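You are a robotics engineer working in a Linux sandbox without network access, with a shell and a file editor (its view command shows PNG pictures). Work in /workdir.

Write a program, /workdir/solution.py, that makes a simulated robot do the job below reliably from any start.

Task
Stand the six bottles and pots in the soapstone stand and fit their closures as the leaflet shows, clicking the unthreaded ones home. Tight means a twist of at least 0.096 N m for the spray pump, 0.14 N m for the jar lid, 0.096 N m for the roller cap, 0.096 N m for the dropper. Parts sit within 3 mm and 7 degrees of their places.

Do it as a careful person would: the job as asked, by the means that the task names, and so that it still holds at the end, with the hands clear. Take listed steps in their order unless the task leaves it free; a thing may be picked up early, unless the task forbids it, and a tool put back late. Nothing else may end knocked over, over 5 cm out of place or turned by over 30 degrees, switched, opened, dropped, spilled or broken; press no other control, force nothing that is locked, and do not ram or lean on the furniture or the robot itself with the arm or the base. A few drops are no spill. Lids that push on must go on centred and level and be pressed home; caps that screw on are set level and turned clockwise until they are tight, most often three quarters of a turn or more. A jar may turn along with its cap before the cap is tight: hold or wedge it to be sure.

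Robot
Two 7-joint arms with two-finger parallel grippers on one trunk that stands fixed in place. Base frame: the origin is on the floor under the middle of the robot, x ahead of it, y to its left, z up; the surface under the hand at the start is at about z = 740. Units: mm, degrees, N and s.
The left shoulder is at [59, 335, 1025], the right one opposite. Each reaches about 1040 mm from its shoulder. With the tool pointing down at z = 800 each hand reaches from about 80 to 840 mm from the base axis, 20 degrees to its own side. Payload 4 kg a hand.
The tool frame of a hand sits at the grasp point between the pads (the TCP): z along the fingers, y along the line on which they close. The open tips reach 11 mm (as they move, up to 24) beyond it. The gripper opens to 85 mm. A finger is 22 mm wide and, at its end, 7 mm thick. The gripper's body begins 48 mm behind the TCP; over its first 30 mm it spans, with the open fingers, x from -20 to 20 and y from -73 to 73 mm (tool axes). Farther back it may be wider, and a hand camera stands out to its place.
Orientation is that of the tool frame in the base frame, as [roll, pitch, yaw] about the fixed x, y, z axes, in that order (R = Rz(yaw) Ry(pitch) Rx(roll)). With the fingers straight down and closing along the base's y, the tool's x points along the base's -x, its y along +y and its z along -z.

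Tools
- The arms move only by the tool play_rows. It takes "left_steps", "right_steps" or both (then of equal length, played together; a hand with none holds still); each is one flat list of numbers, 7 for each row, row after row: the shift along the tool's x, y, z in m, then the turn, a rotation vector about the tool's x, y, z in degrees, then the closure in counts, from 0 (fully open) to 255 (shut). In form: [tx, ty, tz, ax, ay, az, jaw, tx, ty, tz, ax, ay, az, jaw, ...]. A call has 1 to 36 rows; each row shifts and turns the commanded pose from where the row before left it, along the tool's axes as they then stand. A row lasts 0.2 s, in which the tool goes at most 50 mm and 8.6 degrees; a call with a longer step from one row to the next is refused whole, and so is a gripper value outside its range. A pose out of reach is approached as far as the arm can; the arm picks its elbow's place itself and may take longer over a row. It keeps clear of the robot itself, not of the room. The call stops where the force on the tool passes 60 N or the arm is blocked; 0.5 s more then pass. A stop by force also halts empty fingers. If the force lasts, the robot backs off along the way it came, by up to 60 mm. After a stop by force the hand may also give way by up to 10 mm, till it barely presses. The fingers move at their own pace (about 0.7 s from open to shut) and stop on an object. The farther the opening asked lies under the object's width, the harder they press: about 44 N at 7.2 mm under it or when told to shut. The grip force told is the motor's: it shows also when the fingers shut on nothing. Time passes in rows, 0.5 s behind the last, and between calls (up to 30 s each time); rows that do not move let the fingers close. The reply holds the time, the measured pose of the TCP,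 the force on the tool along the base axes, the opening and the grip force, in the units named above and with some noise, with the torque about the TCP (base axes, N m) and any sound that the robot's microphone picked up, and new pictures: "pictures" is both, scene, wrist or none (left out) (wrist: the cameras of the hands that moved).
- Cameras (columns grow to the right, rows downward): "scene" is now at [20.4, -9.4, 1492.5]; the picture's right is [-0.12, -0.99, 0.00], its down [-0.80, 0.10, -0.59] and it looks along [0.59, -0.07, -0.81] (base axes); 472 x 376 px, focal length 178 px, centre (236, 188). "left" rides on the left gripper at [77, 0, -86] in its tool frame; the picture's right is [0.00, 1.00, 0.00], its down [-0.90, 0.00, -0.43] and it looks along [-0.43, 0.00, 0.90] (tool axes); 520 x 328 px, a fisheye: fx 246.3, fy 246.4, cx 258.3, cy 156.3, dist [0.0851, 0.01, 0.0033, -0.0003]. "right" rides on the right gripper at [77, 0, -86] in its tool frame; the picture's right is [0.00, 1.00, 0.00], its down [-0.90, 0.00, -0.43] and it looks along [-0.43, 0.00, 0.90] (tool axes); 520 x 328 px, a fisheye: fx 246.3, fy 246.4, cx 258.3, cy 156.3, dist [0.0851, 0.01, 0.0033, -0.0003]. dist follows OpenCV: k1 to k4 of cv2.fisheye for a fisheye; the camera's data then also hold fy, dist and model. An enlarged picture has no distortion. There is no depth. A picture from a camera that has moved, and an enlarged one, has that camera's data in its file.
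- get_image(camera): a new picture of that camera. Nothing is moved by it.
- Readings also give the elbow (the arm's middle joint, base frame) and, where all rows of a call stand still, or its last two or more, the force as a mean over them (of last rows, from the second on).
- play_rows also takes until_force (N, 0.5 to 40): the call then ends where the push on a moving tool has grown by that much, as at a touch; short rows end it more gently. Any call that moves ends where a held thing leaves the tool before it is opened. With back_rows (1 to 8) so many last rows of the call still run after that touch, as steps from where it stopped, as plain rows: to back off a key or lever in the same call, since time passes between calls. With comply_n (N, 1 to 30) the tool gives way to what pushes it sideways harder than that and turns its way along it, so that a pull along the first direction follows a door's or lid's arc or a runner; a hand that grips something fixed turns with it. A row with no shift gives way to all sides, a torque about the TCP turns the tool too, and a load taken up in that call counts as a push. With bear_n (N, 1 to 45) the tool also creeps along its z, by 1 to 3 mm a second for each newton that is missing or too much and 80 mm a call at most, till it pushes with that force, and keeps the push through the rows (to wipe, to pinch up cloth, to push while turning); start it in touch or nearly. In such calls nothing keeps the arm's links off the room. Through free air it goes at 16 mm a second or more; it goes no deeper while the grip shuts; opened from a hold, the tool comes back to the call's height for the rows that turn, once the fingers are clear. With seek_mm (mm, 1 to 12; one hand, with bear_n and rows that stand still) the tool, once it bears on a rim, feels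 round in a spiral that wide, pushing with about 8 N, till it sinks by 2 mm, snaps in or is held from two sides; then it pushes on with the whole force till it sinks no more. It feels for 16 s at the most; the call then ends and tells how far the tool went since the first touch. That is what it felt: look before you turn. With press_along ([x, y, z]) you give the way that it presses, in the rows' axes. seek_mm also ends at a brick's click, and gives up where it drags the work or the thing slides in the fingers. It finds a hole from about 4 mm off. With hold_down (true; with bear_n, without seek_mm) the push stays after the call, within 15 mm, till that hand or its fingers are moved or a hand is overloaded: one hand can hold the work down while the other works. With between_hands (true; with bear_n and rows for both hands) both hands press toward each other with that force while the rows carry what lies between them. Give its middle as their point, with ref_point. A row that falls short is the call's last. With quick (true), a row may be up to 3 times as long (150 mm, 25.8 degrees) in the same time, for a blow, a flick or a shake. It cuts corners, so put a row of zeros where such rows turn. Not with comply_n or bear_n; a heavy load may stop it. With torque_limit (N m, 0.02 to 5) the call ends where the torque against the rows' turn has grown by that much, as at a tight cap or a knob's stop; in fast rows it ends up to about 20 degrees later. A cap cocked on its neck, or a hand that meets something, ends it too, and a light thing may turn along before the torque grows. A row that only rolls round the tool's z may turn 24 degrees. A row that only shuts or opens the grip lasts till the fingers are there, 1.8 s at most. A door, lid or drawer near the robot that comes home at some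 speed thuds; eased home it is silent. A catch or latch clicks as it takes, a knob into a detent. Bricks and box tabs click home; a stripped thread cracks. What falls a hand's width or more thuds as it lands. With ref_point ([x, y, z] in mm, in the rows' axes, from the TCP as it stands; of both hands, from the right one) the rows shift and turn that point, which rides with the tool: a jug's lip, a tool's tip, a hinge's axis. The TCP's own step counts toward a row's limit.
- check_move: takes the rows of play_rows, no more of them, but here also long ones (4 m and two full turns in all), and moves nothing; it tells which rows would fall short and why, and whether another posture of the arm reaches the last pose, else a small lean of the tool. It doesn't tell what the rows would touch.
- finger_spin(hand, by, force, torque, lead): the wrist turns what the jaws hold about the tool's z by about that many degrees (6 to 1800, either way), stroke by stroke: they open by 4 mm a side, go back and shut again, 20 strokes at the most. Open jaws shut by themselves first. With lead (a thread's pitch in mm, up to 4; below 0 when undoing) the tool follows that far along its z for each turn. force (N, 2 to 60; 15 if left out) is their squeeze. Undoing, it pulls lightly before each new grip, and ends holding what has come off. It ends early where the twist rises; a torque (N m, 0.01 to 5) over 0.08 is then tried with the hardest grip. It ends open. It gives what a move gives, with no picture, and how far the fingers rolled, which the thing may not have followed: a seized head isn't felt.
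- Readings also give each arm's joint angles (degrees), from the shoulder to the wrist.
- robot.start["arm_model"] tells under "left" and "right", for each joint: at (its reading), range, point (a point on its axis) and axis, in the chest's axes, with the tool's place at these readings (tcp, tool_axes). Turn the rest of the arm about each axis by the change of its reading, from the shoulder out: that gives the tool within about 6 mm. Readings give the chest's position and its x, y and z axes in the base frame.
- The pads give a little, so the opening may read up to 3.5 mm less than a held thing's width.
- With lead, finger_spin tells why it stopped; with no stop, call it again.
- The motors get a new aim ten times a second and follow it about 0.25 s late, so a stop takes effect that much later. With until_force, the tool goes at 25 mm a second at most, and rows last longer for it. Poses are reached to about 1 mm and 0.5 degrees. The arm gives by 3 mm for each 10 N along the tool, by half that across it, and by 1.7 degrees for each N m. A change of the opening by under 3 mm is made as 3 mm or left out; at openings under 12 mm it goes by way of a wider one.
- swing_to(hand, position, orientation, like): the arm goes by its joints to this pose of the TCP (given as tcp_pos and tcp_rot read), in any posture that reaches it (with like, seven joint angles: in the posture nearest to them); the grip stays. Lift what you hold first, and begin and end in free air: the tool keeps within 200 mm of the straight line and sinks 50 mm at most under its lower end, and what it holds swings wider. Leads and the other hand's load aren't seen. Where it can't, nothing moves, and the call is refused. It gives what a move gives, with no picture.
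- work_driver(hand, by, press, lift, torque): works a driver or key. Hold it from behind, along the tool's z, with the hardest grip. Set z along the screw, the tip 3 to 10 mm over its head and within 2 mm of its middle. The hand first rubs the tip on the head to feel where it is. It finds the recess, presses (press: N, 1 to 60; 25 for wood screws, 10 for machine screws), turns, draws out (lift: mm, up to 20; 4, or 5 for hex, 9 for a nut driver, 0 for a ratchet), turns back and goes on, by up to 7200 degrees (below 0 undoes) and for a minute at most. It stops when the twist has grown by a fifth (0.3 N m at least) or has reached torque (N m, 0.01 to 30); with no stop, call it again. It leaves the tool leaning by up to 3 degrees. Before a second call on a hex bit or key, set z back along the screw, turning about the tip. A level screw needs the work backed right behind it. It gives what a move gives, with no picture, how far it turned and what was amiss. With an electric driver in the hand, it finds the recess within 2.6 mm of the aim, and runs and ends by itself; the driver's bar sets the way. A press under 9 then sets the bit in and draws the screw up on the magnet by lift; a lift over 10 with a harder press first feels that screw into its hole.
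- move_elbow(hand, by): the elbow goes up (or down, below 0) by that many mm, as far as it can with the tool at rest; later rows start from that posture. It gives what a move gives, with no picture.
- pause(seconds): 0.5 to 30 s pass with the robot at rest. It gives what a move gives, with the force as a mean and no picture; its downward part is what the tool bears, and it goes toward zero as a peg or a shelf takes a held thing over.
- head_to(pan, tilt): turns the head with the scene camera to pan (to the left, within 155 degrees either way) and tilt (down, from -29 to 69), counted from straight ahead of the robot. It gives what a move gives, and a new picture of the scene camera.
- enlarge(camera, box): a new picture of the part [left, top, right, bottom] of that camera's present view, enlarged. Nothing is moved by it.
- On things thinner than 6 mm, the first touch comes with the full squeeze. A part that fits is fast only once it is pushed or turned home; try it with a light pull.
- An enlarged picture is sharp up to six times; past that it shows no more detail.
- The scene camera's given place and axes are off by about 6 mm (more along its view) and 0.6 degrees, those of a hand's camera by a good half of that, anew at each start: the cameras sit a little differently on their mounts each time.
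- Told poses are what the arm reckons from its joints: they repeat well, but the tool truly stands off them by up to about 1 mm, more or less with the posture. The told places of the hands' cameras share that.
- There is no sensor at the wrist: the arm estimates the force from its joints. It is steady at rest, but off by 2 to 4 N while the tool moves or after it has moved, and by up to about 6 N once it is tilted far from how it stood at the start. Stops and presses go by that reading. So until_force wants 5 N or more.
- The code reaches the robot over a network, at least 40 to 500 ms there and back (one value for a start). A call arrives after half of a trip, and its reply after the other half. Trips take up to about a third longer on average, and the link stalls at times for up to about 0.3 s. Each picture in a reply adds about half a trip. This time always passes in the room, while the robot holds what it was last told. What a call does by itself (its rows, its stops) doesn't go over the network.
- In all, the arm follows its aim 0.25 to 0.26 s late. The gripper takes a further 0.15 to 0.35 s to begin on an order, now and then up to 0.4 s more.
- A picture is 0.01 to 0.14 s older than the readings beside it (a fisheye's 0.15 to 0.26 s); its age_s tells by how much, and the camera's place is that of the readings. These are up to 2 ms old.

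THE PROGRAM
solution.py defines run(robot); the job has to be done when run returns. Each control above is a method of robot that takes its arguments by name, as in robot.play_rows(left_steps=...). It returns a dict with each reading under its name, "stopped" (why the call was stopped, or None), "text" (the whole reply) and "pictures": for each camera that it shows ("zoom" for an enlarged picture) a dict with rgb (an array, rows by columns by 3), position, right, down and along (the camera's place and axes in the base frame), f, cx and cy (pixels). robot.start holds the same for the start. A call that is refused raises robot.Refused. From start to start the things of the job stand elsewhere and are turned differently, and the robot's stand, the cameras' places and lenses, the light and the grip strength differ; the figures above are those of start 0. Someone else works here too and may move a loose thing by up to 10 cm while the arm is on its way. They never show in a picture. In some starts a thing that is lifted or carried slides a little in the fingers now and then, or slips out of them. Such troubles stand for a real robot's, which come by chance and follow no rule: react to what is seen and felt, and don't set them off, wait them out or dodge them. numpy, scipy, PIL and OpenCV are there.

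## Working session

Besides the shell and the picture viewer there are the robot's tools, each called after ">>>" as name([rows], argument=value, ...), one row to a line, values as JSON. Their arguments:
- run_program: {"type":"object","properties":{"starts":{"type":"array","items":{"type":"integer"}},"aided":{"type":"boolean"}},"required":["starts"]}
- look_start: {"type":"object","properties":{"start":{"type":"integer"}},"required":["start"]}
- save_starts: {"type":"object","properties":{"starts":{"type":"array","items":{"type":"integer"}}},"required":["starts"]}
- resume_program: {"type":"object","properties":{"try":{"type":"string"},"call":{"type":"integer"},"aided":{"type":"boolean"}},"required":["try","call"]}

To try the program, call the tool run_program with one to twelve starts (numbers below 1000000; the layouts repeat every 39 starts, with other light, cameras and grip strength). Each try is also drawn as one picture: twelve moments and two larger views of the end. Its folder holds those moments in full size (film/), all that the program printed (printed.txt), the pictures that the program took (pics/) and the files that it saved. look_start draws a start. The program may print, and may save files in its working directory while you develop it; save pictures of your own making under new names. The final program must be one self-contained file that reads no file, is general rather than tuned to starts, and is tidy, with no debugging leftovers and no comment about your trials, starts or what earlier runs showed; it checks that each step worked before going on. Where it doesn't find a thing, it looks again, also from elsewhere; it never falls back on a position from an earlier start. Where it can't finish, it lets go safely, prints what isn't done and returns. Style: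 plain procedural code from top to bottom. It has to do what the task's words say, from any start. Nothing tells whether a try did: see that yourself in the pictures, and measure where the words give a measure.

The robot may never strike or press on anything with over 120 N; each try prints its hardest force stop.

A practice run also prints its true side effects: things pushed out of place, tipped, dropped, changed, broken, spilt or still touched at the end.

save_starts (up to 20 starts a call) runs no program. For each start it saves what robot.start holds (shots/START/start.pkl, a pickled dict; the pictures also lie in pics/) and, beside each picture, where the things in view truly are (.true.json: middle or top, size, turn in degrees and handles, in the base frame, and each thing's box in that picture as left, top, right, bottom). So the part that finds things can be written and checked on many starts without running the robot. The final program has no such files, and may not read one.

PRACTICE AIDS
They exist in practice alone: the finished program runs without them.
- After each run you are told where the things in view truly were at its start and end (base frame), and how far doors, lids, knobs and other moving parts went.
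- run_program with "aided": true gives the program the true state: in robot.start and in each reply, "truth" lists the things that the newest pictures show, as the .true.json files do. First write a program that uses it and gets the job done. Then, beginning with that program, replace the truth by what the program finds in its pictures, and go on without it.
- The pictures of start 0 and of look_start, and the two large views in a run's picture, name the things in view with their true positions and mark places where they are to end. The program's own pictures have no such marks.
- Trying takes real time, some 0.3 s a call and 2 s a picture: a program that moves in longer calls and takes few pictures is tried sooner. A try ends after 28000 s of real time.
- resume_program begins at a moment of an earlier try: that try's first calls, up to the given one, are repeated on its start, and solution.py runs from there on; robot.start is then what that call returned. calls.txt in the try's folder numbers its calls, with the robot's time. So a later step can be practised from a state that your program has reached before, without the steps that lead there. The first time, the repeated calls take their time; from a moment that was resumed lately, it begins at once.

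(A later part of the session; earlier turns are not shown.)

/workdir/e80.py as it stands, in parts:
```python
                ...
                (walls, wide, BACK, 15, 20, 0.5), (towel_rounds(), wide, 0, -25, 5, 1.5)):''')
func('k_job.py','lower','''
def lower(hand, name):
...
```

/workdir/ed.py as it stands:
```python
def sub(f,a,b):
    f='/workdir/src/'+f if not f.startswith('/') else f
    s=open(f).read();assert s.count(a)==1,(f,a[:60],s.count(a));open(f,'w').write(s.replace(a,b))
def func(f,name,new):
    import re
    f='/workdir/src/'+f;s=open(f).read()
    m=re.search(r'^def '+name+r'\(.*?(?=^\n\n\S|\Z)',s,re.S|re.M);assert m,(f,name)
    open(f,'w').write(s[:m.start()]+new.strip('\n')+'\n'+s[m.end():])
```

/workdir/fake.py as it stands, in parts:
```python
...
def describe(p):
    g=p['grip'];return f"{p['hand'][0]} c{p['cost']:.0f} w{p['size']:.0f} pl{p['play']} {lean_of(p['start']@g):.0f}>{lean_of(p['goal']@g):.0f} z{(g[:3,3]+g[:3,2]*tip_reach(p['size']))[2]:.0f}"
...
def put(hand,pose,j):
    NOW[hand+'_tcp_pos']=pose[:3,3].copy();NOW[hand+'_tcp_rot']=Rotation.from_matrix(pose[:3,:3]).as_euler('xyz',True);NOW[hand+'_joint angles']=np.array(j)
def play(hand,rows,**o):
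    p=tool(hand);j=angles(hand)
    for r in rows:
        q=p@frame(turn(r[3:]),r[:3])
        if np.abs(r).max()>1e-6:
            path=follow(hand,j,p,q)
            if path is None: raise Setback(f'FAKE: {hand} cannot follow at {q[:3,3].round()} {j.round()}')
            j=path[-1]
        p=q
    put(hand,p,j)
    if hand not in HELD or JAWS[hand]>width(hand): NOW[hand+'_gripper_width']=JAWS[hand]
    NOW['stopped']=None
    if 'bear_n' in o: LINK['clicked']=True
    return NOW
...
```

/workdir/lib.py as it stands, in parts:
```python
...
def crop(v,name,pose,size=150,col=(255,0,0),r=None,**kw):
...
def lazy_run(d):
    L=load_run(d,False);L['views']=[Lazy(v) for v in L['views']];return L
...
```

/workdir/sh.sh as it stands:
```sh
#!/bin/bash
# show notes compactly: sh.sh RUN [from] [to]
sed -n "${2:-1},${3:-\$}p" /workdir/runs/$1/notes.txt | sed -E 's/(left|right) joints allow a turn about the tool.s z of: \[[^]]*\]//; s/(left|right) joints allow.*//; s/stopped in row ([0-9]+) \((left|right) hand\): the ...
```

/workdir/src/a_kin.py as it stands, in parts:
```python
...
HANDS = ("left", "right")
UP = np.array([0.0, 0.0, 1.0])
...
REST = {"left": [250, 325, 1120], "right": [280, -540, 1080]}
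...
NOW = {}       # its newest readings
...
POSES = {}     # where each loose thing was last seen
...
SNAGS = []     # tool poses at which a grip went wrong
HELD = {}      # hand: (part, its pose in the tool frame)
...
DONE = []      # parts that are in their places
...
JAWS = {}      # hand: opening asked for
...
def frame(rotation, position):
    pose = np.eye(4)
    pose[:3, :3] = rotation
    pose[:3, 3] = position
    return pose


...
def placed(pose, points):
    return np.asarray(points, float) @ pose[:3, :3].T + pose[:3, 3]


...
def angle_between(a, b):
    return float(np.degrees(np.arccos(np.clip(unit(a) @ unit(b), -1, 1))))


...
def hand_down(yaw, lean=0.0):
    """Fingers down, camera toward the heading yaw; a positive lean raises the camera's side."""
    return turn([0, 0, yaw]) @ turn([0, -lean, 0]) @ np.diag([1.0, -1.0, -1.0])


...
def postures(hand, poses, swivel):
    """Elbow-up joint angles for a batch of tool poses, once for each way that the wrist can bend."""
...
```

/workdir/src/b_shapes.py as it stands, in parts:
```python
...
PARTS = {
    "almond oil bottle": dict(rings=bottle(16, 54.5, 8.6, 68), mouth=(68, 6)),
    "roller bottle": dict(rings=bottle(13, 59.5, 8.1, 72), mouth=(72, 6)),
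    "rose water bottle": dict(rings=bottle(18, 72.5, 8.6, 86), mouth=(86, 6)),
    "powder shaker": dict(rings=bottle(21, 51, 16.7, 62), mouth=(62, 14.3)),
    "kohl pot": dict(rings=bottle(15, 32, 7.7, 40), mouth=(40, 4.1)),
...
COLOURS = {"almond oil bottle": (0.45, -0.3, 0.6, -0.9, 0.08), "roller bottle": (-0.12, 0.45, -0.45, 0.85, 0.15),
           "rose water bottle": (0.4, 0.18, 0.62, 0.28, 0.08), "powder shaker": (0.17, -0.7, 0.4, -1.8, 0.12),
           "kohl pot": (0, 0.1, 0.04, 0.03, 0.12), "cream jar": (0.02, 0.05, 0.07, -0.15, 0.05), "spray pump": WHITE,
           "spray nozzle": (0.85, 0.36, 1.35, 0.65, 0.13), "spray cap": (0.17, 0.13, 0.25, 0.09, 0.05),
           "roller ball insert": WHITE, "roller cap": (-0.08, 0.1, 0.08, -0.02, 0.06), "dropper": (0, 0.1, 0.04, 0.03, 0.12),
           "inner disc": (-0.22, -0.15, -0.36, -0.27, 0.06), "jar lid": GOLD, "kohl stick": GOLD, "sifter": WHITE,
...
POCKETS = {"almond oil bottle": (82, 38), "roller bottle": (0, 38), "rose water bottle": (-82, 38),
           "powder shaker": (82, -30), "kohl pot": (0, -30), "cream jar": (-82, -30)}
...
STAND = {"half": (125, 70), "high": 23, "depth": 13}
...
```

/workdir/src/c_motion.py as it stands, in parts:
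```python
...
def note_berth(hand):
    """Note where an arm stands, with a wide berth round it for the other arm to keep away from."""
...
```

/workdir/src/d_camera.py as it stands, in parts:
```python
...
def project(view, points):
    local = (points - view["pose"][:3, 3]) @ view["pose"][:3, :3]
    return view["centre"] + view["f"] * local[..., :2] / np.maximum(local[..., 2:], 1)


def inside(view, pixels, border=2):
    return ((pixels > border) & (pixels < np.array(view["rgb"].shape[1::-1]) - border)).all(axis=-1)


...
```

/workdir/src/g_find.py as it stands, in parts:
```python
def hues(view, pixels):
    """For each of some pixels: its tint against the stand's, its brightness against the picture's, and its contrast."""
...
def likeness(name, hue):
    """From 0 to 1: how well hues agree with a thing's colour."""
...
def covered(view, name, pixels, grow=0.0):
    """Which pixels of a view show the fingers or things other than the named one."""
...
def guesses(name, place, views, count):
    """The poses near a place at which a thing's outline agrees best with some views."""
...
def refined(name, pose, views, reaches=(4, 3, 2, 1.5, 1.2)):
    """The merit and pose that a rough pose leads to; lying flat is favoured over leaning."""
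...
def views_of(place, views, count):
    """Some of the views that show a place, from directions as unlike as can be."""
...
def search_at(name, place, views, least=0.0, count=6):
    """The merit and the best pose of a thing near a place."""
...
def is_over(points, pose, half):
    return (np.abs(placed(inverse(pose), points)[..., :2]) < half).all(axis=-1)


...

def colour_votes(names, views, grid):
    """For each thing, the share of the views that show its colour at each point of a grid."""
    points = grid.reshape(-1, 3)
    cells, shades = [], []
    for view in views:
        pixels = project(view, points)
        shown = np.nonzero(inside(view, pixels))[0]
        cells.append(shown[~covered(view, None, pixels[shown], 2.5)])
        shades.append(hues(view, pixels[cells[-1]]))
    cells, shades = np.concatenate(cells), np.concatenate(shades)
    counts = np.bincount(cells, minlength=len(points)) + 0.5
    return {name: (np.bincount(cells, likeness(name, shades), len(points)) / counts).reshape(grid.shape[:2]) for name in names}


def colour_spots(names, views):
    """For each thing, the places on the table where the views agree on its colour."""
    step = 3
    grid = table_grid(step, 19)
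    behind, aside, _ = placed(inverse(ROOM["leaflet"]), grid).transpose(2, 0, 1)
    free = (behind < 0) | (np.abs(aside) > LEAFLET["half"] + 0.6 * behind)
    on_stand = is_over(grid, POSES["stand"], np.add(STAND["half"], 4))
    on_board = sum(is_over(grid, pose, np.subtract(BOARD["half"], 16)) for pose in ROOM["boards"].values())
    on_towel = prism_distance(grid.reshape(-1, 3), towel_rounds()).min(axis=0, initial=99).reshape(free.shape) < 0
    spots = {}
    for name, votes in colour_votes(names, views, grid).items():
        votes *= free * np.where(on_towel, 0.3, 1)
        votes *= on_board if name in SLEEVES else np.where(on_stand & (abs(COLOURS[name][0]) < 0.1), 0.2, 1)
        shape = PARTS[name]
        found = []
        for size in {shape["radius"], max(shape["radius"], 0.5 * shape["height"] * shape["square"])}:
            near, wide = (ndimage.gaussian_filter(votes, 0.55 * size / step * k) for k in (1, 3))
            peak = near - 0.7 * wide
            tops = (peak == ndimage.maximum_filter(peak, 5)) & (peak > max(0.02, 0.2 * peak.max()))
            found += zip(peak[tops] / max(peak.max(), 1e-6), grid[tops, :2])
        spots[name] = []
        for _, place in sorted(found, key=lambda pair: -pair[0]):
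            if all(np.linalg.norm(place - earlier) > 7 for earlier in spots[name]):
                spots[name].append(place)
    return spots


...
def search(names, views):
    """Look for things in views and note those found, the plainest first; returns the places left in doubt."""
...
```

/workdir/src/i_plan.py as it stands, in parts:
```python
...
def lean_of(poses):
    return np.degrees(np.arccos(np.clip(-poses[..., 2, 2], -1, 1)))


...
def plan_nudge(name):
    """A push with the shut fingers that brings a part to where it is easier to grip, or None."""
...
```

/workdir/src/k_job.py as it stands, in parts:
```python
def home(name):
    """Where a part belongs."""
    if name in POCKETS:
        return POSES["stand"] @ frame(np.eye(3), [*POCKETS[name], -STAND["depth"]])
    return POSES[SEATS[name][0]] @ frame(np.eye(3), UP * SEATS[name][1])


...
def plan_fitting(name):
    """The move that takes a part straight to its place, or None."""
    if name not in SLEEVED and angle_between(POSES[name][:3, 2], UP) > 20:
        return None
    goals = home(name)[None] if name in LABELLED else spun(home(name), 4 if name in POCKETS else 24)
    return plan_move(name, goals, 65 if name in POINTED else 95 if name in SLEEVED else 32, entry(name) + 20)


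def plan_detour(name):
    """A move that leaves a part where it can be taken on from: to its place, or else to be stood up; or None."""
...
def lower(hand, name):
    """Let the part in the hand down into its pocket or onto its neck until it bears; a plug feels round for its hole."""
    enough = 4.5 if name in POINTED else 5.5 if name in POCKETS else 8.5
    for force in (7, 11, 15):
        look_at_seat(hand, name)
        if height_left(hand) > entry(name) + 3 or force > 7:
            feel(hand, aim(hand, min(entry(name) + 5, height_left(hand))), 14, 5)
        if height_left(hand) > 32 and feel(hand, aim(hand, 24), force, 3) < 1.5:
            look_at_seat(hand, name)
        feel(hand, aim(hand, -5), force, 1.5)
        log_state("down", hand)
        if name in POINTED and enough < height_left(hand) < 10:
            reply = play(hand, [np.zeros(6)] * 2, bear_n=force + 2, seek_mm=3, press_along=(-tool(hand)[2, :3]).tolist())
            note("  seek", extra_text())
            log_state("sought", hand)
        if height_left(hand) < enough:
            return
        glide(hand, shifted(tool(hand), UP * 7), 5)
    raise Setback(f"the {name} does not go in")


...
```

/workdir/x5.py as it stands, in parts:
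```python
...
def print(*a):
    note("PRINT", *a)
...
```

>>> run_program(starts=[1,6,7,9], aided=true)

```text
start 1: the program ran to its end; ended at 511 s after 294 calls; force stops 0; side effects: none; picture: runs/025_start1/film.png
truly, at the start (base frame, mm): soapstone stand middle [589.0, -124.0, 751.0], turned -91.0 degrees; rose water bottle middle [819.0, 130.0, 760.0], turned 72.0 degrees; roller bottle middle [441.0, 295.0, 776.0], turned 134.0 degrees; almond oil bottle middle [695.0, -530.0, 784.0], turned 150.0 degrees; cream jar middle [578.0, 296.0, 767.0], turned 115.0 degrees; kohl pot middle [784.0, -377.0, 763.0], turned -31.0 degrees; powder shaker middle [487.0, -586.0, 769.0], turned 146.0 degrees; inner disc middle [655.0, 169.0, 757.0], turned -167.0 degrees; spray pump middle [700.0, 277.0, 762.0], turned -103.0 degrees; spray nozzle middle [555.0, 157.0, 757.0], turned -104.0 degrees; spray cap middle [716.0, -80.0, 753.0], turned 8.0 degrees; jar lid middle [709.0, 71.0, 762.0], turned 122.0 degrees; roller ball insert middle [508.0, 300.0, 758.0], turned 15.0 degrees; roller cap middle [366.0, 213.0, 752.0], turned 176.0 degrees; dropper middle [592.0, -537.0, 763.0], turned -37.0 degrees; sifter middle [453.0, -483.0, 752.0], turned 83.0 degrees
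truly, at the end (base frame, mm): soapstone stand middle [589.0, -124.0, 751.0], turned -91.0 degrees; rose water bottle middle [819.0, 130.0, 760.0], turned 72.0 degrees; roller bottle middle [627.0, -126.0, 786.0], turned -91.0 degrees; almond oil bottle middle [695.0, -530.0, 784.0], turned 150.0 degrees; cream jar middle [578.0, 296.0, 767.0], turned 115.0 degrees; kohl pot middle [558.0, -123.0, 770.0], turned -94.0 degrees; powder shaker middle [487.0, -586.0, 769.0], turned 146.0 degrees; inner disc middle [655.0, 169.0, 757.0], turned -167.0 degrees; spray pump middle [700.0, 277.0, 762.0], turned -103.0 degrees; spray nozzle middle [555.0, 157.0, 757.0], turned -104.0 degrees; spray cap middle [716.0, -80.0, 753.0], turned 8.0 degrees; jar lid middle [709.0, 71.0, 762.0], turned 122.0 degrees; roller ball insert middle [627.0, -126.0, 826.0], turned 130.0 degrees; roller cap middle [340.0, 138.0, 752.0], turned 133.0 degrees; dropper middle [592.0, -537.0, 763.0], turned -37.0 degrees; sifter middle [453.0, -483.0, 752.0], turned 83.0 degrees
not done: ['almond oil bottle', 'rose water bottle', 'powder shaker', 'cream jar', 'spray pump', 'spray nozzle', 'spray cap', 'roller cap', 'dropper', 'inner disc', 'jar lid', 'sifter', 'shaker cap'] 41 405

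start 6: the program ran to its end; ended at 740 s after 368 calls; force stops 0; side effects: none; picture: runs/025_start6/film.png
truly, at the start (base frame, mm): soapstone stand middle [651.0, -124.0, 751.0], turned 177.0 degrees; rose water bottle middle [864.0, 270.0, 758.0], turned 92.0 degrees; roller bottle middle [492.0, 386.0, 776.0], turned -64.0 degrees; almond oil bottle middle [738.0, -497.0, 784.0], turned -155.0 degrees; cream jar middle [695.0, 388.0, 764.0], turned 153.0 degrees; kohl pot middle [644.0, -316.0, 770.0], turned -11.0 degrees; powder shaker middle [615.0, -554.0, 766.0], turned -166.0 degrees; inner disc middle [612.0, 336.0, 757.0], turned -153.0 degrees; spray pump middle [611.0, 269.0, 762.0], turned -82.0 degrees; spray nozzle middle [788.0, 219.0, 757.0], turned -73.0 degrees; spray cap middle [701.0, 136.0, 763.0], turned 135.0 degrees; jar lid middle [773.0, 49.0, 752.0], turned 176.0 degrees; roller ball insert middle [485.0, 240.0, 748.0], turned -141.0 degrees; roller cap middle [559.0, 211.0, 762.0], turned 95.0 degrees; dropper middle [683.0, -504.0, 761.0], turned -103.0 degrees; sifter middle [505.0, -444.0, 752.0], turned 118.0 degrees
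truly, at the end (base frame, mm): soapstone stand middle [651.0, -124.0, 751.0], turned 177.0 degrees; rose water bottle middle [864.0, 270.0, 758.0], turned 92.0 degrees; roller bottle middle [650.0, -162.0, 786.0], turned 175.0 degrees; almond oil bottle middle [738.0, -497.0, 784.0], turned -155.0 degrees; cream jar middle [695.0, 388.0, 764.0], turned 153.0 degrees; kohl pot middle [653.0, -93.0, 770.0], turned 177.0 degrees; powder shaker middle [615.0, -554.0, 766.0], turned -166.0 degrees; inner disc middle [612.0, 336.0, 757.0], turned -153.0 degrees; spray pump middle [611.0, 269.0, 762.0], turned -82.0 degrees; spray nozzle middle [788.0, 219.0, 757.0], turned -73.0 degrees; spray cap middle [701.0, 136.0, 763.0], turned 135.0 degrees; jar lid middle [773.0, 49.0, 752.0], turned 176.0 degrees; roller ball insert middle [650.0, -162.0, 826.0], turned 158.0 degrees; roller cap middle [559.0, 211.0, 762.0], turned 95.0 degrees; dropper middle [683.0, -504.0, 761.0], turned -103.0 degrees; sifter middle [505.0, -444.0, 752.0], turned 118.0 degrees
not done: ['almond oil bottle', 'rose water bottle', 'powder shaker', 'cream jar', 'spray pump', 'spray nozzle', 'spray cap', 'roller cap', 'dropper', 'inner disc', 'jar lid', 'sifter', 'shaker cap'] 56 181

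start 7: the program ran to its end; ended at 490 s after 276 calls; force stops 0; side effects: none; picture: runs/025_start7/film.png
truly, at the start (base frame, mm): soapstone stand middle [577.0, -106.0, 751.0], turned -88.0 degrees; rose water bottle middle [827.0, 275.0, 758.0], turned 11.0 degrees; roller bottle middle [420.0, 175.0, 776.0], turned -1.0 degrees; almond oil bottle middle [593.0, -455.0, 784.0], turned 76.0 degrees; cream jar middle [600.0, 310.0, 767.0], turned 31.0 degrees; kohl pot middle [651.0, -354.0, 770.0], turned 75.0 degrees; powder shaker middle [480.0, -541.0, 781.0], turned -12.0 degrees; inner disc middle [570.0, 235.0, 757.0], turned 136.0 degrees; spray pump middle [701.0, 286.0, 762.0], turned -15.0 degrees; spray nozzle middle [740.0, 181.0, 757.0], turned -55.0 degrees; spray cap middle [693.0, -189.0, 753.0], turned 136.0 degrees; jar lid middle [587.0, 85.0, 762.0], turned 163.0 degrees; roller ball insert middle [510.0, 141.0, 758.0], turned -121.0 degrees; roller cap middle [468.0, 116.0, 762.0], turned -15.0 degrees; dropper middle [570.0, -505.0, 763.0], turned 87.0 degrees; sifter middle [421.0, -441.0, 747.0], turned 146.0 degrees
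truly, at the end (base frame, mm): soapstone stand middle [577.0, -106.0, 751.0], turned -88.0 degrees; rose water bottle middle [827.0, 275.0, 758.0], turned 11.0 degrees; roller bottle middle [614.0, -104.0, 786.0], turned -88.0 degrees; almond oil bottle middle [593.0, -455.0, 784.0], turned 76.0 degrees; cream jar middle [600.0, 310.0, 767.0], turned 31.0 degrees; kohl pot middle [546.0, -107.0, 770.0], turned -88.0 degrees; powder shaker middle [480.0, -541.0, 781.0], turned -12.0 degrees; inner disc middle [570.0, 236.0, 757.0], turned 136.0 degrees; spray pump middle [701.0, 286.0, 762.0], turned -15.0 degrees; spray nozzle middle [740.0, 181.0, 757.0], turned -55.0 degrees; spray cap middle [693.0, -189.0, 753.0], turned 136.0 degrees; jar lid middle [587.0, 85.0, 762.0], turned 163.0 degrees; roller ball insert middle [614.0, -104.0, 826.0], turned -117.0 degrees; roller cap middle [468.0, 116.0, 762.0], turned -15.0 degrees; dropper middle [570.0, -505.0, 763.0], turned 87.0 degrees; sifter middle [421.0, -441.0, 747.0], turned 146.0 degrees
not done: ['almond oil bottle', 'rose water bottle', 'powder shaker', 'cream jar', 'spray pump', 'spray nozzle', 'spray cap', 'roller cap', 'dropper', 'inner disc', 'jar lid', 'sifter', 'shaker cap'] 35 190

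start 9: the program ran to its end; ended at 495 s after 305 calls; force stops 0; side effects: none; picture: runs/025_start9/film.png
truly, at the start (base frame, mm): soapstone stand middle [557.0, -79.0, 751.0], turned -24.0 degrees; rose water bottle middle [732.0, 347.0, 793.0], turned 35.0 degrees; roller bottle middle [565.0, 156.0, 786.0], turned -111.0 degrees; almond oil bottle middle [698.0, -426.0, 784.0], turned 8.0 degrees; cream jar middle [663.0, 328.0, 767.0], turned -90.0 degrees; kohl pot middle [661.0, -293.0, 770.0], turned -177.0 degrees; powder shaker middle [542.0, -489.0, 781.0], turned 121.0 degrees; inner disc middle [670.0, 207.0, 757.0], turned -54.0 degrees; spray pump middle [607.0, 290.0, 762.0], turned 53.0 degrees; spray nozzle middle [617.0, 221.0, 757.0], turned 157.0 degrees; spray cap middle [769.0, 70.0, 753.0], turned 173.0 degrees; jar lid middle [761.0, 23.0, 752.0], turned -36.0 degrees; roller ball insert middle [495.0, 206.0, 748.0], turned -58.0 degrees; roller cap middle [494.0, 339.0, 752.0], turned 70.0 degrees; dropper middle [770.0, -502.0, 762.0], turned -90.0 degrees; sifter middle [485.0, -386.0, 747.0], turned 97.0 degrees
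truly, at the end (base frame, mm): soapstone stand middle [557.0, -79.0, 751.0], turned -24.0 degrees; rose water bottle middle [732.0, 347.0, 793.0], turned 35.0 degrees; roller bottle middle [573.0, -45.0, 786.0], turned -24.0 degrees; almond oil bottle middle [698.0, -426.0, 784.0], turned 8.0 degrees; cream jar middle [663.0, 328.0, 767.0], turned -90.0 degrees; kohl pot middle [545.0, -107.0, 770.0], turned -24.0 degrees; powder shaker middle [542.0, -489.0, 781.0], turned 121.0 degrees; inner disc middle [670.0, 207.0, 757.0], turned -54.0 degrees; spray pump middle [607.0, 290.0, 762.0], turned 53.0 degrees; spray nozzle middle [617.0, 221.0, 757.0], turned 157.0 degrees; jar lid middle [761.0, 23.0, 752.0], turned -36.0 degrees; roller ball insert middle [573.0, -45.0, 826.0], turned -41.0 degrees; roller cap middle [494.0, 339.0, 752.0], turned 70.0 degrees; dropper middle [770.0, -502.0, 762.0], turned -90.0 degrees; sifter middle [485.0, -386.0, 747.0], turned 97.0 degrees; shaker cap middle [547.0, -321.0, 761.0], turned -87.0 degrees
not done: ['almond oil bottle', 'rose water bottle', 'powder shaker', 'cream jar', 'spray pump', 'spray nozzle', 'spray cap', 'roller cap', 'dropper', 'inner disc', 'jar lid', 'sifter', 'shaker cap'] 36 188
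```

```bash
cd /workdir; for s in 1 6 7 9; do echo == $s; W=260 ./sh.sh 025_start$s | grep -E "plan (roller ball|kohl st)|down|seek|sought|press|heard|SETB|seated (roller ball|kohl st)|upright|grip (roller ball|kohl st)" | grep -v "put down" | cut -d' ' -f4- | awk '/^press/{printf "%s ", $2; next}1'; done
```

```text
== 1
down [0.59 -0.14 1.05] [2.1 -2.9 -0.5] 25.90 False
down [0.45 -0.61 -0.37] [-0.4 0.3 2.4] 30.10 False
plan roller ball insert l c4.2 w17 pl13 pick10 put10 tipz12
grip roller ball insert 17.00 16.30 42.70 (1.30 -0.10 -1.20)
plan roller ball insert l c13.7 w17 pl13 pick50 put50 tipz7 None
grip roller ball insert 17.00 14.40 42.60 (0.70 -3.60 0.60)
down [2.12 0.16 2.3 ] [-0.1 -4. -2.1] 14.40 False
9 15 heard: snap
5 [1.34 seated roller ball insert 0.59 (0.07 -0.07 0.59) 
plan kohl stick r c3.4 w14 pl13 pick3 put0 tipz32
grip kohl stick 14.40 14.70 42.60 (-0.20 -1.50 3.40)
plan kohl stick r c11.3 w14 pl13 pick53 put40 tipz33 None
grip kohl stick 14.40 14.40 42.40 (1.10 1.40 0.70)
down [1.41 0.83 1.55] [1.3 3.5 2.4] 14.40 False
9 heard: snap
15 5 [1.24 seated kohl stick 0.44 (0.37 -0.07 0.70) 
== 6
down [-0.38 -0.32 1.24] [-1.2 1.5 0.6] 25.90 False
SETBACK kohl pot the kohl pot is not where it was
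down [0.07 -0.06 -0.36] [-0.8 0.8 0.7] 30.10 False
plan roller ball insert r c11.5 w17 pl7 pick60 put40 tipz8 None
grip roller ball insert 17.00 14.00 39.80 (-1.80 1.30 -2.90)
down [2.08 2.19 5.74] [0.1 -1.4 0. ] 14.00 False
seek left_mean force: [-0.74, 0.01, 0.11] / right_mean force: [-1.16, -0.56, 7.57] / / the right tool went since the first touch: [-0.5, 1.7, 0.0]
sought [2.42 4.12 5.59] [0.2 -1.6 7. ] 14.00 False
down [2.56 1.9 5.48] [-1.3 -0.5 0.6] 14.00 False
seek left_mean force: [-0.78, -0.2, 0.56] / right_mean force: [-0.78, -0.44, 8.05] / / the right tool went since the first touch: [1.8, 1.7, 0.1]
sought [5. 3.44 5.74] [-2.1 -0.8 7.8] 14.00 False
down [2.34 2.03 5.86] [0.3 -0.1 1.5] 14.00 False
seek left_mean force: [-0.6, -0.5, 0.42] / right_mean force: [-0.78, -0.25, 7.76] / / the right tool went since the first touch: [-0.9, 1.8, -0.1]
sought [2.35 4.66 5.77] [-0.9 -0.4 7.1] 14.00 False
SETBACK roller ball insert the roller ball insert does not go in
plan roller ball insert None
plan roller ball insert nudge l [-7. -41. 0.] lean 0
plan roller ball insert r c11.3 w17 pl13 pick60 put40 tipz8 None
grip roller ball insert 17.00 14.00 40.10 (0.20 3.10 -0.50)
down [1.67 1.37 1.76] [-0.5 -1.9 -0.1] 14.00 False
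9 15 5 [1.15 seated roller ball insert 0.58 (0.24 0.97 0.79) 
upright roller ball insert right 0.00 0 [16. 49. 0. 60. 0. 71. 14.]
9 15 22 heard: snap
30 21 12 5 seated roller ball insert 0.62 (0.05 -0.25 1.01) 
plan kohl stick r c10.9 w14 pl13 pick63 put30 tipz31 None
grip kohl stick 14.40 14.30 39.70 (0.70 1.60 -0.20)
down [1.2 0.6 1.04] [-1.9 -0.5 1.1] 14.30 False
9 heard: snap
15 5 [1.47 seated kohl stick 0.49 (0.20 -0.25 0.27) 
== 7
down [-0.37 -0.46 0.81] [-4.1 0.8 1.8] 26.00 False
down [0.55 0.21 0.16] [-1.7 -0.9 -1.9] 30.00 False
plan roller ball insert r c15.6 w17 pl7 pick50 put50 tipz7 None
grip roller ball insert 17.00 14.40 44.80 (-0.70 -1.00 0.50)
down [1.1 0.28 2. ] [-2.6 -2. -1.4] 14.40 False
9 15 heard: snap
5 [1.37 seated roller ball insert 0.55 (0.11 -0.14 0.58) 
plan kohl stick r c5.0 w14 pl13 pick3 put0 tipz32
grip kohl stick 14.40 14.80 44.70 (-2.10 -0.50 -2.30)
plan kohl stick r c5.2 w14 pl13 pick3 put0 tipz32
grip kohl stick 14.40 14.80 45.10 (-1.50 1.10 0.20)
plan kohl stick r c12.3 w14 pl13 pick53 put40 tipz31 None
grip kohl stick 14.40 14.40 44.80 (-0.90 -2.60 -2.50)
down [1. 1.04 0.99] [-4.2 -0.1 -2.8] 14.40 False
heard: snap
9 5 [1.33 seated kohl stick 0.47 (0.36 -0.36 0.44) 
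== 9
down [0.51 -0.05 2.12] [-0.6 1.2 1.4] 25.90 False
down [0.72 0.23 10.73] [-0.2 -0.1 0.5] 30.10 False
down [0.51 0.19 -0.61] [-0.1 -1.8 0.6] 30.10 False
plan roller ball insert l c5.1 w17 pl13 pick10 put10 tipz9
grip roller ball insert 17.00 16.30 37.90 (0.30 0.10 2.90)
plan roller ball insert r c12.3 w17 pl13 pick60 put40 tipz8 None
grip roller ball insert 17.00 14.40 37.90 (0.60 0.10 1.30)
down [1.45 1.13 4.16] [-1.5 2.1 3.4] 14.10 False
9 15 5 [1.04 seated roller ball insert 0.56 (0.53 1.22 0.50) 
upright roller ball insert right 0.00 0 [29. 45. 0. 68. -0. 68. 1.]
9 15 heard: snap
22 12 5 seated roller ball insert 0.54 (0.25 -0.05 1.26) 
plan kohl stick r c7.9 w14 pl13 pick17 put20 tipz42
grip kohl stick 14.40 14.40 38.20 (-0.50 0.20 1.10)
plan kohl stick r c12.1 w14 pl13 pick54 put40 tipz33 None
grip kohl stick 14.40 14.10 37.80 (0.70 -2.80 0.00)
down [0.69 0.21 1.46] [-2. -0.3 2.6] 14.10 False
9 15 5 [0.97 seated kohl stick 0.45 (0.22 0.87 0.40) 
upright kohl stick right 0.00 0 [24. 40. -0. 83. 0. 57. 125.]
9 15 heard: snap
22 12 5 seated kohl stick 0.45 (0.35 -0.10 0.80) 
```

```bash
cd /workdir && python3 - <<'EOF'
exec(open('ed.py').read())
sub('k_job.py','seek_mm=3','seek_mm=5')
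EOF
cat t62.py | head -40; for s in 26 29 37; do W=150 ./sh.sh 024_start$s | grep -E "hunt roller ball|TRUE roller ball" | head -3; done
```

```text
exec(open('lib.py').read())
import re
def inspections(d,names,what='inspect',count=4):
    L=lazy_run(d);V=L['views']
    for l in open(f'runs/{d}/notes.txt'):
        m=re.match(r'(\d+) \S+ v(\d+) '+what+r' (.*?) (-?\d\.\d+) (.*)',l)
        if m and m[3] in names:
            k=int(m[2]);W=V[k-count:k];POSES.clear();POSES.update(W[-1]['poses']);DONE[:]=W[-1]['done']
            yield m[3],float(m[4]),W,(V[k]['poses'].get(m[3]) if k<len(V) else L['POSES'].get(m[3])),k
def parts(name,pose,views):
    half, top = PARTS[name]["radius"], PARTS[name]["rings"][2, 0]
    patch = np.stack(np.broadcast_arrays(np.linspace(-0.5, 0.5, 30) * half, -half, np.linspace(0.56, 0.86, 20)[:, None] * top), axis=-1)
    points = placed(pose, patch).reshape(-1, 3);out=[]
    for view in views:
        eye, pixels = view["pose"][:3, 3], project(view, points);view['rgb']
        shown = inside(view, pixels) & ~blocked(points, eye - points, screens(view, name))
        facing = max(0, -pose[:3, 1] @ unit(eye - points.mean(axis=0)) - 0.15) * (shown.mean() > 0.8)
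        grey = np.log(sample(colours(view), pixels)[:, 0].reshape(20, 30) / np.float32(16) + 10)
        strokes = np.abs(grey - cv2.blur(grey, (7, 1))) > 0.05
        out.append((facing,strokes.mean(),likeness("label", hues(view, pixels)).mean()))
    out=np.array(out);w=out[:,0].sum()
    return w,*(out[:,0]@out[:,1:]/max(w,1e-6))
if sys.argv[0]=='t62.py':
  R=[]
  for s in sys.argv[1:]:
    for name,sc,W,pose,k in inspections(f'021_start{s}',LABELLED):
        if pose is None or pose[2,2]<.9: continue
        P=[parts(name,pose@frame(turn(UP*a),[0,0,0]),W) for a in (0,90,180,270)]
        print(s,name[:6],' | '.join('%.2f %.2f %.2f'%p for p in P))
683 1103s v184 hunt roller ball insert None (<[601. -75.9 761.3] t99.4> <[495.3 -207.5 762. ] t103.8>)
802 1239s v238 hunt roller ball insert 35 (<[793.8 -314.5 750. ] t100.1>)
901 1357s v284 hunt roller ball insert -35 ()
692 1206s v189 hunt roller ball insert <[564.4 194.8 759.6] t100.1> ()
751 1305s v199 TRUE roller ball insert (582.00 -109.00 771.00) (759.00 783.00) 90 seat 10.50
775 1338s v207 hunt roller ball insert <[496.4 -118. 758.9] t94.6> ()
873 1567s v233 TRUE roller ball insert (563.00 -112.00 771.00) (758.00 783.00) 102 seat 10.50
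897 1606s v241 hunt roller ball insert None (<[627.8 -146.3 759.6] t100.1> <[615.5 -154.5 760.6] t105.5>)
1004 1749s v291 hunt roller ball insert 35 (<[522.8 -605.9 744.4] t63.0>)
```

```bash
cd /workdir && cat > t82.py <<'EOF'
exec(open('lib.py').read())
CASES=[(26,184,5,(534,-116)),(29,207,5,(583,-108)),(37,241,5,(563,-112)),(26,238,46,(534,-116)),(29,257,46,(583,-108)),(37,291,46,(563,-112))]
def case(s,k,n):
    L=lazy_run(f'024_start{s}');W=L['views'][k-n:k];POSES.clear();POSES.update(W[-1]['poses']);DONE[:]=W[-1]['done'];HELD.clear()
    for v in W: v['rgb']
    return W
if sys.argv[0]=='t82.py':
  rows=[]
  for s,k,n,xy in CASES[:3]:
    W=case(s,k,n);p=frame(np.eye(3),[*xy,760])
    rows.append(np.hstack([crop(v,'roller ball insert',p,220,None,60) for v in W]))
    t=time.time();print(s,search_at('roller ball insert',np.array(xy),W)[0],time.time()-t,len(views_of(np.array(xy),W,5)))
  Image.fromarray(np.vstack(rows)).save('/tmp/a.png')
EOF
python3 t82.py
```

```text
26 0.45770437554982324 2.241912364959717 5
29 0.428119519797479 2.428891897201538 5
37 0.42222298924282525 2.3933401107788086 5
```

View /tmp/a.png

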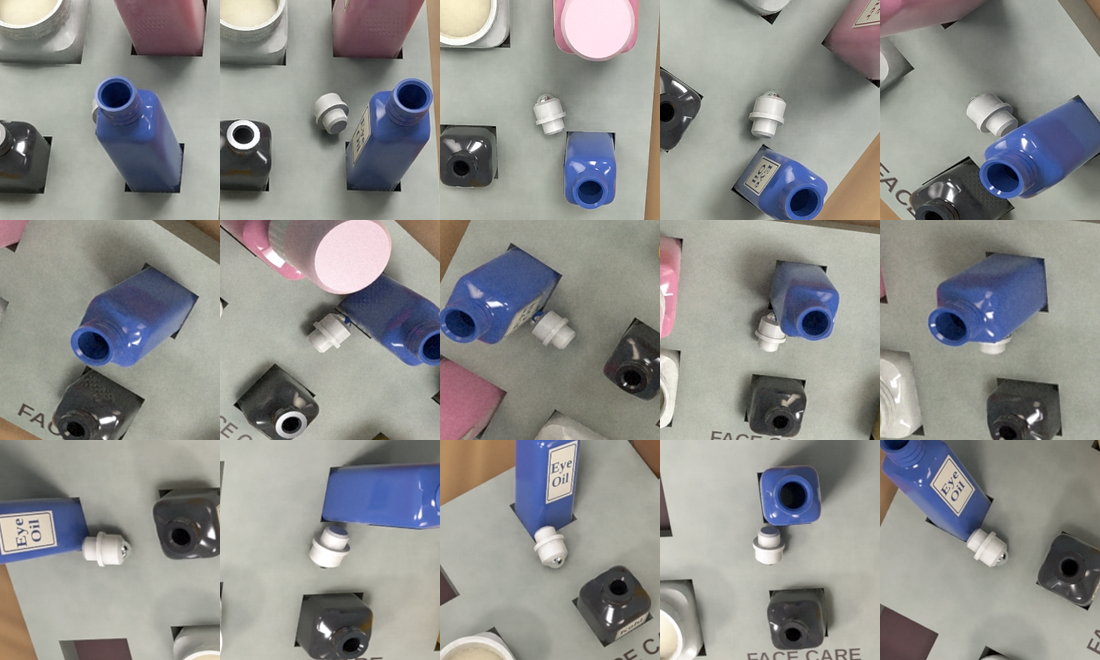

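```bash
cd /workdir && cat > t83.py <<'EOF'
import sys
exec(open('t82.py').read().split("if sys.argv[0]=='t82.py'")[0])
n='roller ball insert';rows=[]
for s,k,c,xy in CASES:
    W=case(s,k,c);st=POSES['stand']
    g=np.stack(np.meshgrid(np.arange(-80,81,3.),np.arange(-135,136,3.),[8],indexing='ij'),-1)[:,:,0][...,[1,0,2]];g=placed(st,g);P=g.reshape(-1,3)
    cells,sh=[],[]
    for v in W:
        px=project(v,P);shown=np.nonzero(inside(v,px))[0]
        if len(shown)==0: continue
        cells.append(shown[~covered(v,None,px[shown],2.5)]);sh.append(hues(v,px[cells[-1]]))
    cells,sh=np.concatenate(cells),np.concatenate(sh);cnt=np.bincount(cells,minlength=len(P))+.5
    a=likeness(n,sh);off=np.linalg.norm(sh[:,:2],axis=1)
    cues=[a,a*np.clip((sh[:,3]-.02)/.04,0,1),a*np.clip(off/.07,0,1)**2,a*np.clip((sh[:,3]-.02)/.04,0,1)*np.clip(off/.07,0,1)]
    ims=[];out=[]
    for q in cues:
        votes=(np.bincount(cells,q,len(P))/cnt).reshape(g.shape[:2])
        near,wide=(ndimage.gaussian_filter(votes,.55*8.5/3*k) for k in(1,3));peak=near-.7*wide
        tops=(peak==ndimage.maximum_filter(peak,5));L=sorted(zip(peak[tops],np.linalg.norm(g[tops,:2]-xy,axis=1)),reverse=True)
        r=[(i,round(p,2),round(d)) for i,(p,d) in enumerate(L) if d<12][:1];out.append((r,round(L[0][0],2)))
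        ims.append(cv2.resize((255*np.clip(votes,0,1)).astype('u1'),None,fx=3,fy=3,interpolation=0))
    print(s,c,out);rows.append(np.hstack(ims))
Image.fromarray(np.vstack(rows)).save('/tmp/a.png')
EOF
python3 t83.py | sed 's/np.float64//g'
```

```text
26 5 [([(4, (0.37), 2)], (0.46)), ([(0, (0.5), 3)], (0.5)), ([(0, (0.33), 3)], (0.33)), ([(0, (0.39), 3)], (0.39))]
29 5 [([(9, (0.37), 4)], (0.45)), ([(0, (0.51), 4)], (0.51)), ([(0, (0.39), 2)], (0.39)), ([(0, (0.44), 4)], (0.44))]
37 5 [([(0, (0.42), 3)], (0.42)), ([(0, (0.5), 3)], (0.5)), ([(0, (0.32), 1)], (0.32)), ([(0, (0.36), 1)], (0.36))]
26 46 [([(10, (0.36), 3)], (0.5)), ([(0, (0.49), 3)], (0.49)), ([(0, (0.35), 3)], (0.35)), ([(0, (0.4), 3)], (0.4))]
29 46 [([(5, (0.42), 7)], (0.49)), ([(0, (0.56), 4)], (0.56)), ([(0, (0.36), 4)], (0.36)), ([(0, (0.44), 4)], (0.44))]
37 46 [([(0, (0.43), 3)], (0.43)), ([(0, (0.52), 1)], (0.52)), ([(0, (0.32), 1)], (0.32)), ([(0, (0.37), 2)], (0.37))]
```

View /tmp/a.png

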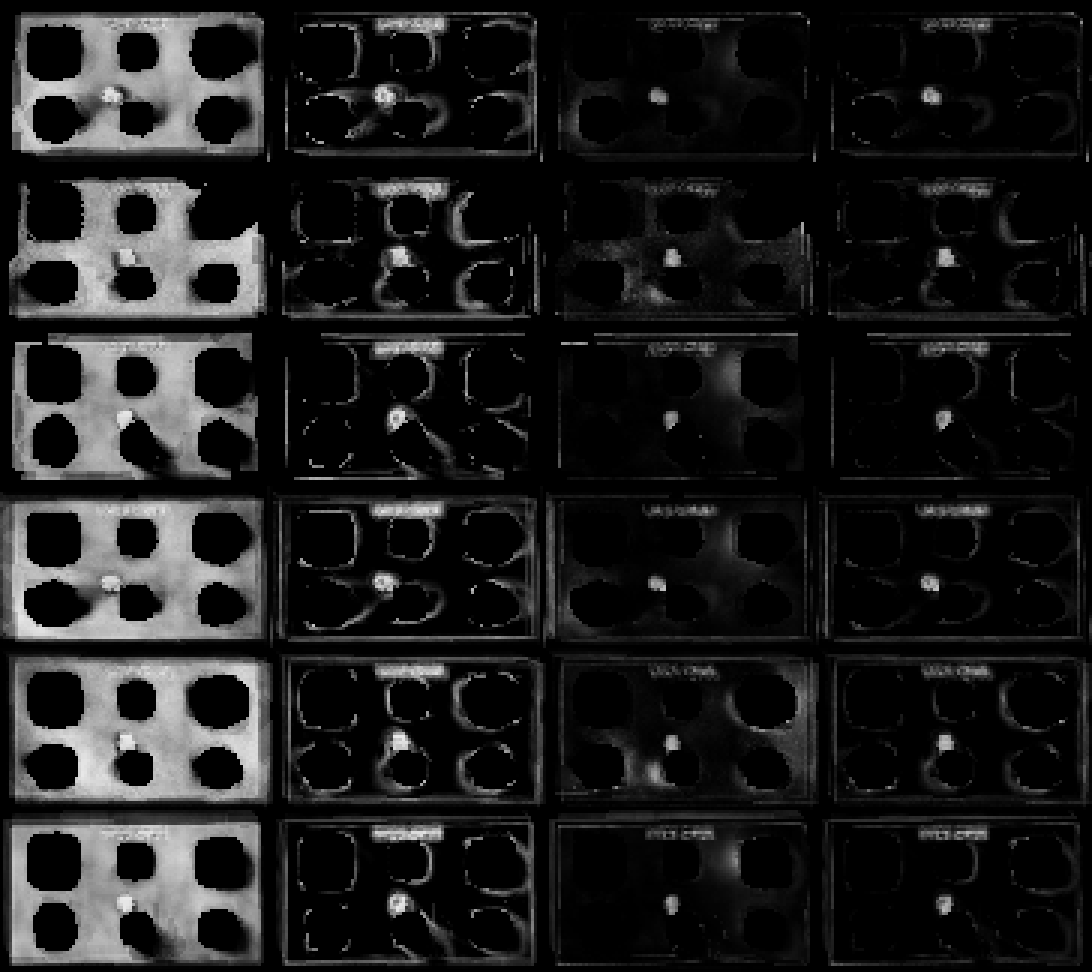

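```bash
cd /workdir && cat > e82.py <<'EOF'
exec(open('ed.py').read())
func('g_find.py','colour_votes','''
def colour_votes(names, views, grid):
    """For each thing, the share of the views that show its colour at each point of a grid.

    A pale or grey thing on the stand is told from it by its contrast."""
    points = grid.reshape(-1, 3)
    cells, shades = [], []
    for view in views:
        pixels = project(view, points)
        shown = np.nonzero(inside(view, pixels))[0]
        cells.append(shown[~covered(view, None, pixels[shown], 2.5)])
        shades.append(hues(view, pixels[cells[-1]]))
    cells, shades = np.concatenate(cells), np.concatenate(shades)
    counts = np.bincount(cells, minlength=len(points)) + 0.5
    unlike = np.where(is_over(points, POSES["stand"], np.add(STAND["half"], 4))[cells],
                      np.clip((shades[:, 3] - 0.02) / 0.04, 0, 1) * np.clip(np.hypot(*shades[:, :2].T) / 0.07, 0, 1), 1)
    return {name: (np.bincount(cells, likeness(name, shades) * unlike ** (np.hypot(*COLOURS[name][:2]) < 0.15), len(points))
                   / counts).reshape(grid.shape[:2]) for name in names}
''')
sub('g_find.py','''    on_stand = is_over(grid, POSES["stand"], np.add(STAND["half"], 4))
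''','''    grid[is_over(grid, POSES["stand"], STAND["half"]), 2] += 12
    in_pocket = sum(is_over(grid, home(name), PARTS[name]["radius"] + 8) for name in POCKETS if name not in DONE)
''')
sub('g_find.py','np.where(on_stand & (abs(COLOURS[name][0]) < 0.1), 0.2, 1)','np.where(in_pocket, 0.2, 1)')
EOF
python3 e82.py; cat > t84.py <<'EOF'
import sys
exec(open('t82.py').read().split("if sys.argv[0]=='t82.py'")[0])
exec(open('fake.py').read())
n='roller ball insert'
for s,k,c,xy in CASES:
    W=case(s,k,c);POSES.pop(n,None)
    sp=colour_spots([n],W)[n];print(s,c,[round(np.linalg.norm(p-xy)) for p in sp[:6]],end=' ')
    search([n],W);print(POSES[n][:3,3] if n in POSES else None)
    if c==5 and n in POSES:
        SNAGS.clear();JAWS.update(left=85,right=85)
        for h in HANDS:
            g=frame(hand_down(0,-10),REST[h]);put(h,g,postures(h,g[None],0)[0][0,0]);NOW[h+'_gripper_width']=85;note_berth(h)
        t=time.time();p=plan_fitting(n);d=None if p else plan_detour(n);q=None if p or d else plan_nudge(n)
        print('   ',p and describe(p),d and describe(d),q and (q['push'],lean_of(q['start'])),time.time()-t)
EOF
python3 t84.py
```

```text
26 5 [2, 89, 75, 70, 160, 171] [ 532.31 -104.04  773.32]
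    None None (array([ -3.82, -21.67,   0.  ]), np.float64(20.00000000000001)) 7.736860275268555
29 5 [3, 77, 71, 68, 137, 138] [ 581.37 -108.78  762.77]
    r c7 w17 pl13 10>10 z10 None None 2.426914691925049
37 5 [1, 80, 71] [ 562.65 -110.97  762.68]
    r c7 w17 pl13 10>10 z10 None None 2.098966360092163
26 46 [249, 489, 4, 270, 324, 254] [ 785.81 -152.03  750.04]
29 46 [498, 2, 210, 216, 207, 246] [ 550.63 -605.67  750.04]
37 46 [215, 255, 1, 488, 224, 225] [399.11  44.18 744.4 ]
```

```bash
cd /workdir && cat > t85.py <<'EOF'
import sys
exec(open('t82.py').read().split("if sys.argv[0]=='t82.py'")[0])
n='roller ball insert';rows=[]
for s,k,c,xy in CASES:
    W=case(s,k,c);POSES.pop(n,None)
    sp=colour_spots([n],W)[n]
    R=[search_at(n,p,W,.45) for p in sp[:4]];print(s,c,[(round(float(a),2),p is not None and (p[:3,3].round(),round(angle_between(p[:3,2],UP)))) for a,p in R])
    a,p=max(R,key=lambda r:r[0]);V=views_of(p[:3,3],W,5)
    rows.append(np.hstack([crop(v,n,p,170,r=22) for v in (V*5)[:5]]))
    if c==5:
      for sc,g in guesses(n,sp[0],views_of(sp[0],W,5)[:4],6):
        a,p=refined(n,g,W);print('     ',round(float(sc),2),round(angle_between(g[:3,2],UP)),round(a,2),round(angle_between(p[:3,2],UP)))
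Image.fromarray(np.vstack(rows)).save('/tmp/a.png')
EOF
python3 t85.py | sed 's/array//g'
```

```text
26 5 [(0.46, (([ 531., -104.,  773.]), 100)), (-0.07, (([611., -82., 773.]), 100)), (0.01, (([601., -92., 773.]), 100)), (-0.05, (([601., -96., 773.]), 100))]
      0.9 100 0.46 100
      0.84 100 0.16 100
      0.83 63 0.17 45
      0.83 0 0.08 0
      0.81 63 0.46 100
      0.8 63 0.04 63
29 5 [(0.43, (([ 572., -107.,  770.]), 89)), (0.03, (([ 512., -134.,  773.]), 100)), (-0.05, (([ 517., -105.,  767.]), 63)), (-0.26, (([ 534., -164.,  767.]), 63))]
      0.74 0 0.1 0
      0.73 63 0.13 63
      0.73 100 0.43 89
      0.71 63 0.18 69
      0.71 63 0.18 63
      0.7 100 0.21 100
37 5 [(0.42, (([ 559., -102.,  772.]), 100)), (-0.07, (([ 617., -155.,  773.]), 100)), (-0.02, (([ 597., -158.,  767.]), 63))]
      0.79 0 0.19 12
      0.76 100 0.42 100
      0.76 100 0.26 100
      0.75 63 0.01 63
      0.74 63 0.18 63
      0.72 63 0.06 63
26 46 [(-0.13, (([ 787., -130.,  750.]), 100)), (-0.02, (([ 550., -608.,  750.]), 100)), (0.18, (([ 533., -115.,  763.]), 0)), (-0.12, (([ 801., -213.,  750.]), 100))]
29 46 [(0.09, (([ 552., -607.,  744.]), 63)), (0.3, (([ 571., -107.,  773.]), 100)), (-0.08, (([789., -58., 744.]), 63)), (-0.11, (([792., -33., 750.]), 100))]
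37 46 [(-0.03, (([411.,  30., 750.]), 100)), (-0.23, (([ 801., -251.,  750.]), 100)), (0.33, (([ 559., -102.,  773.]), 100)), (0.01, (([ 523., -606.,  744.]), 63))]
```

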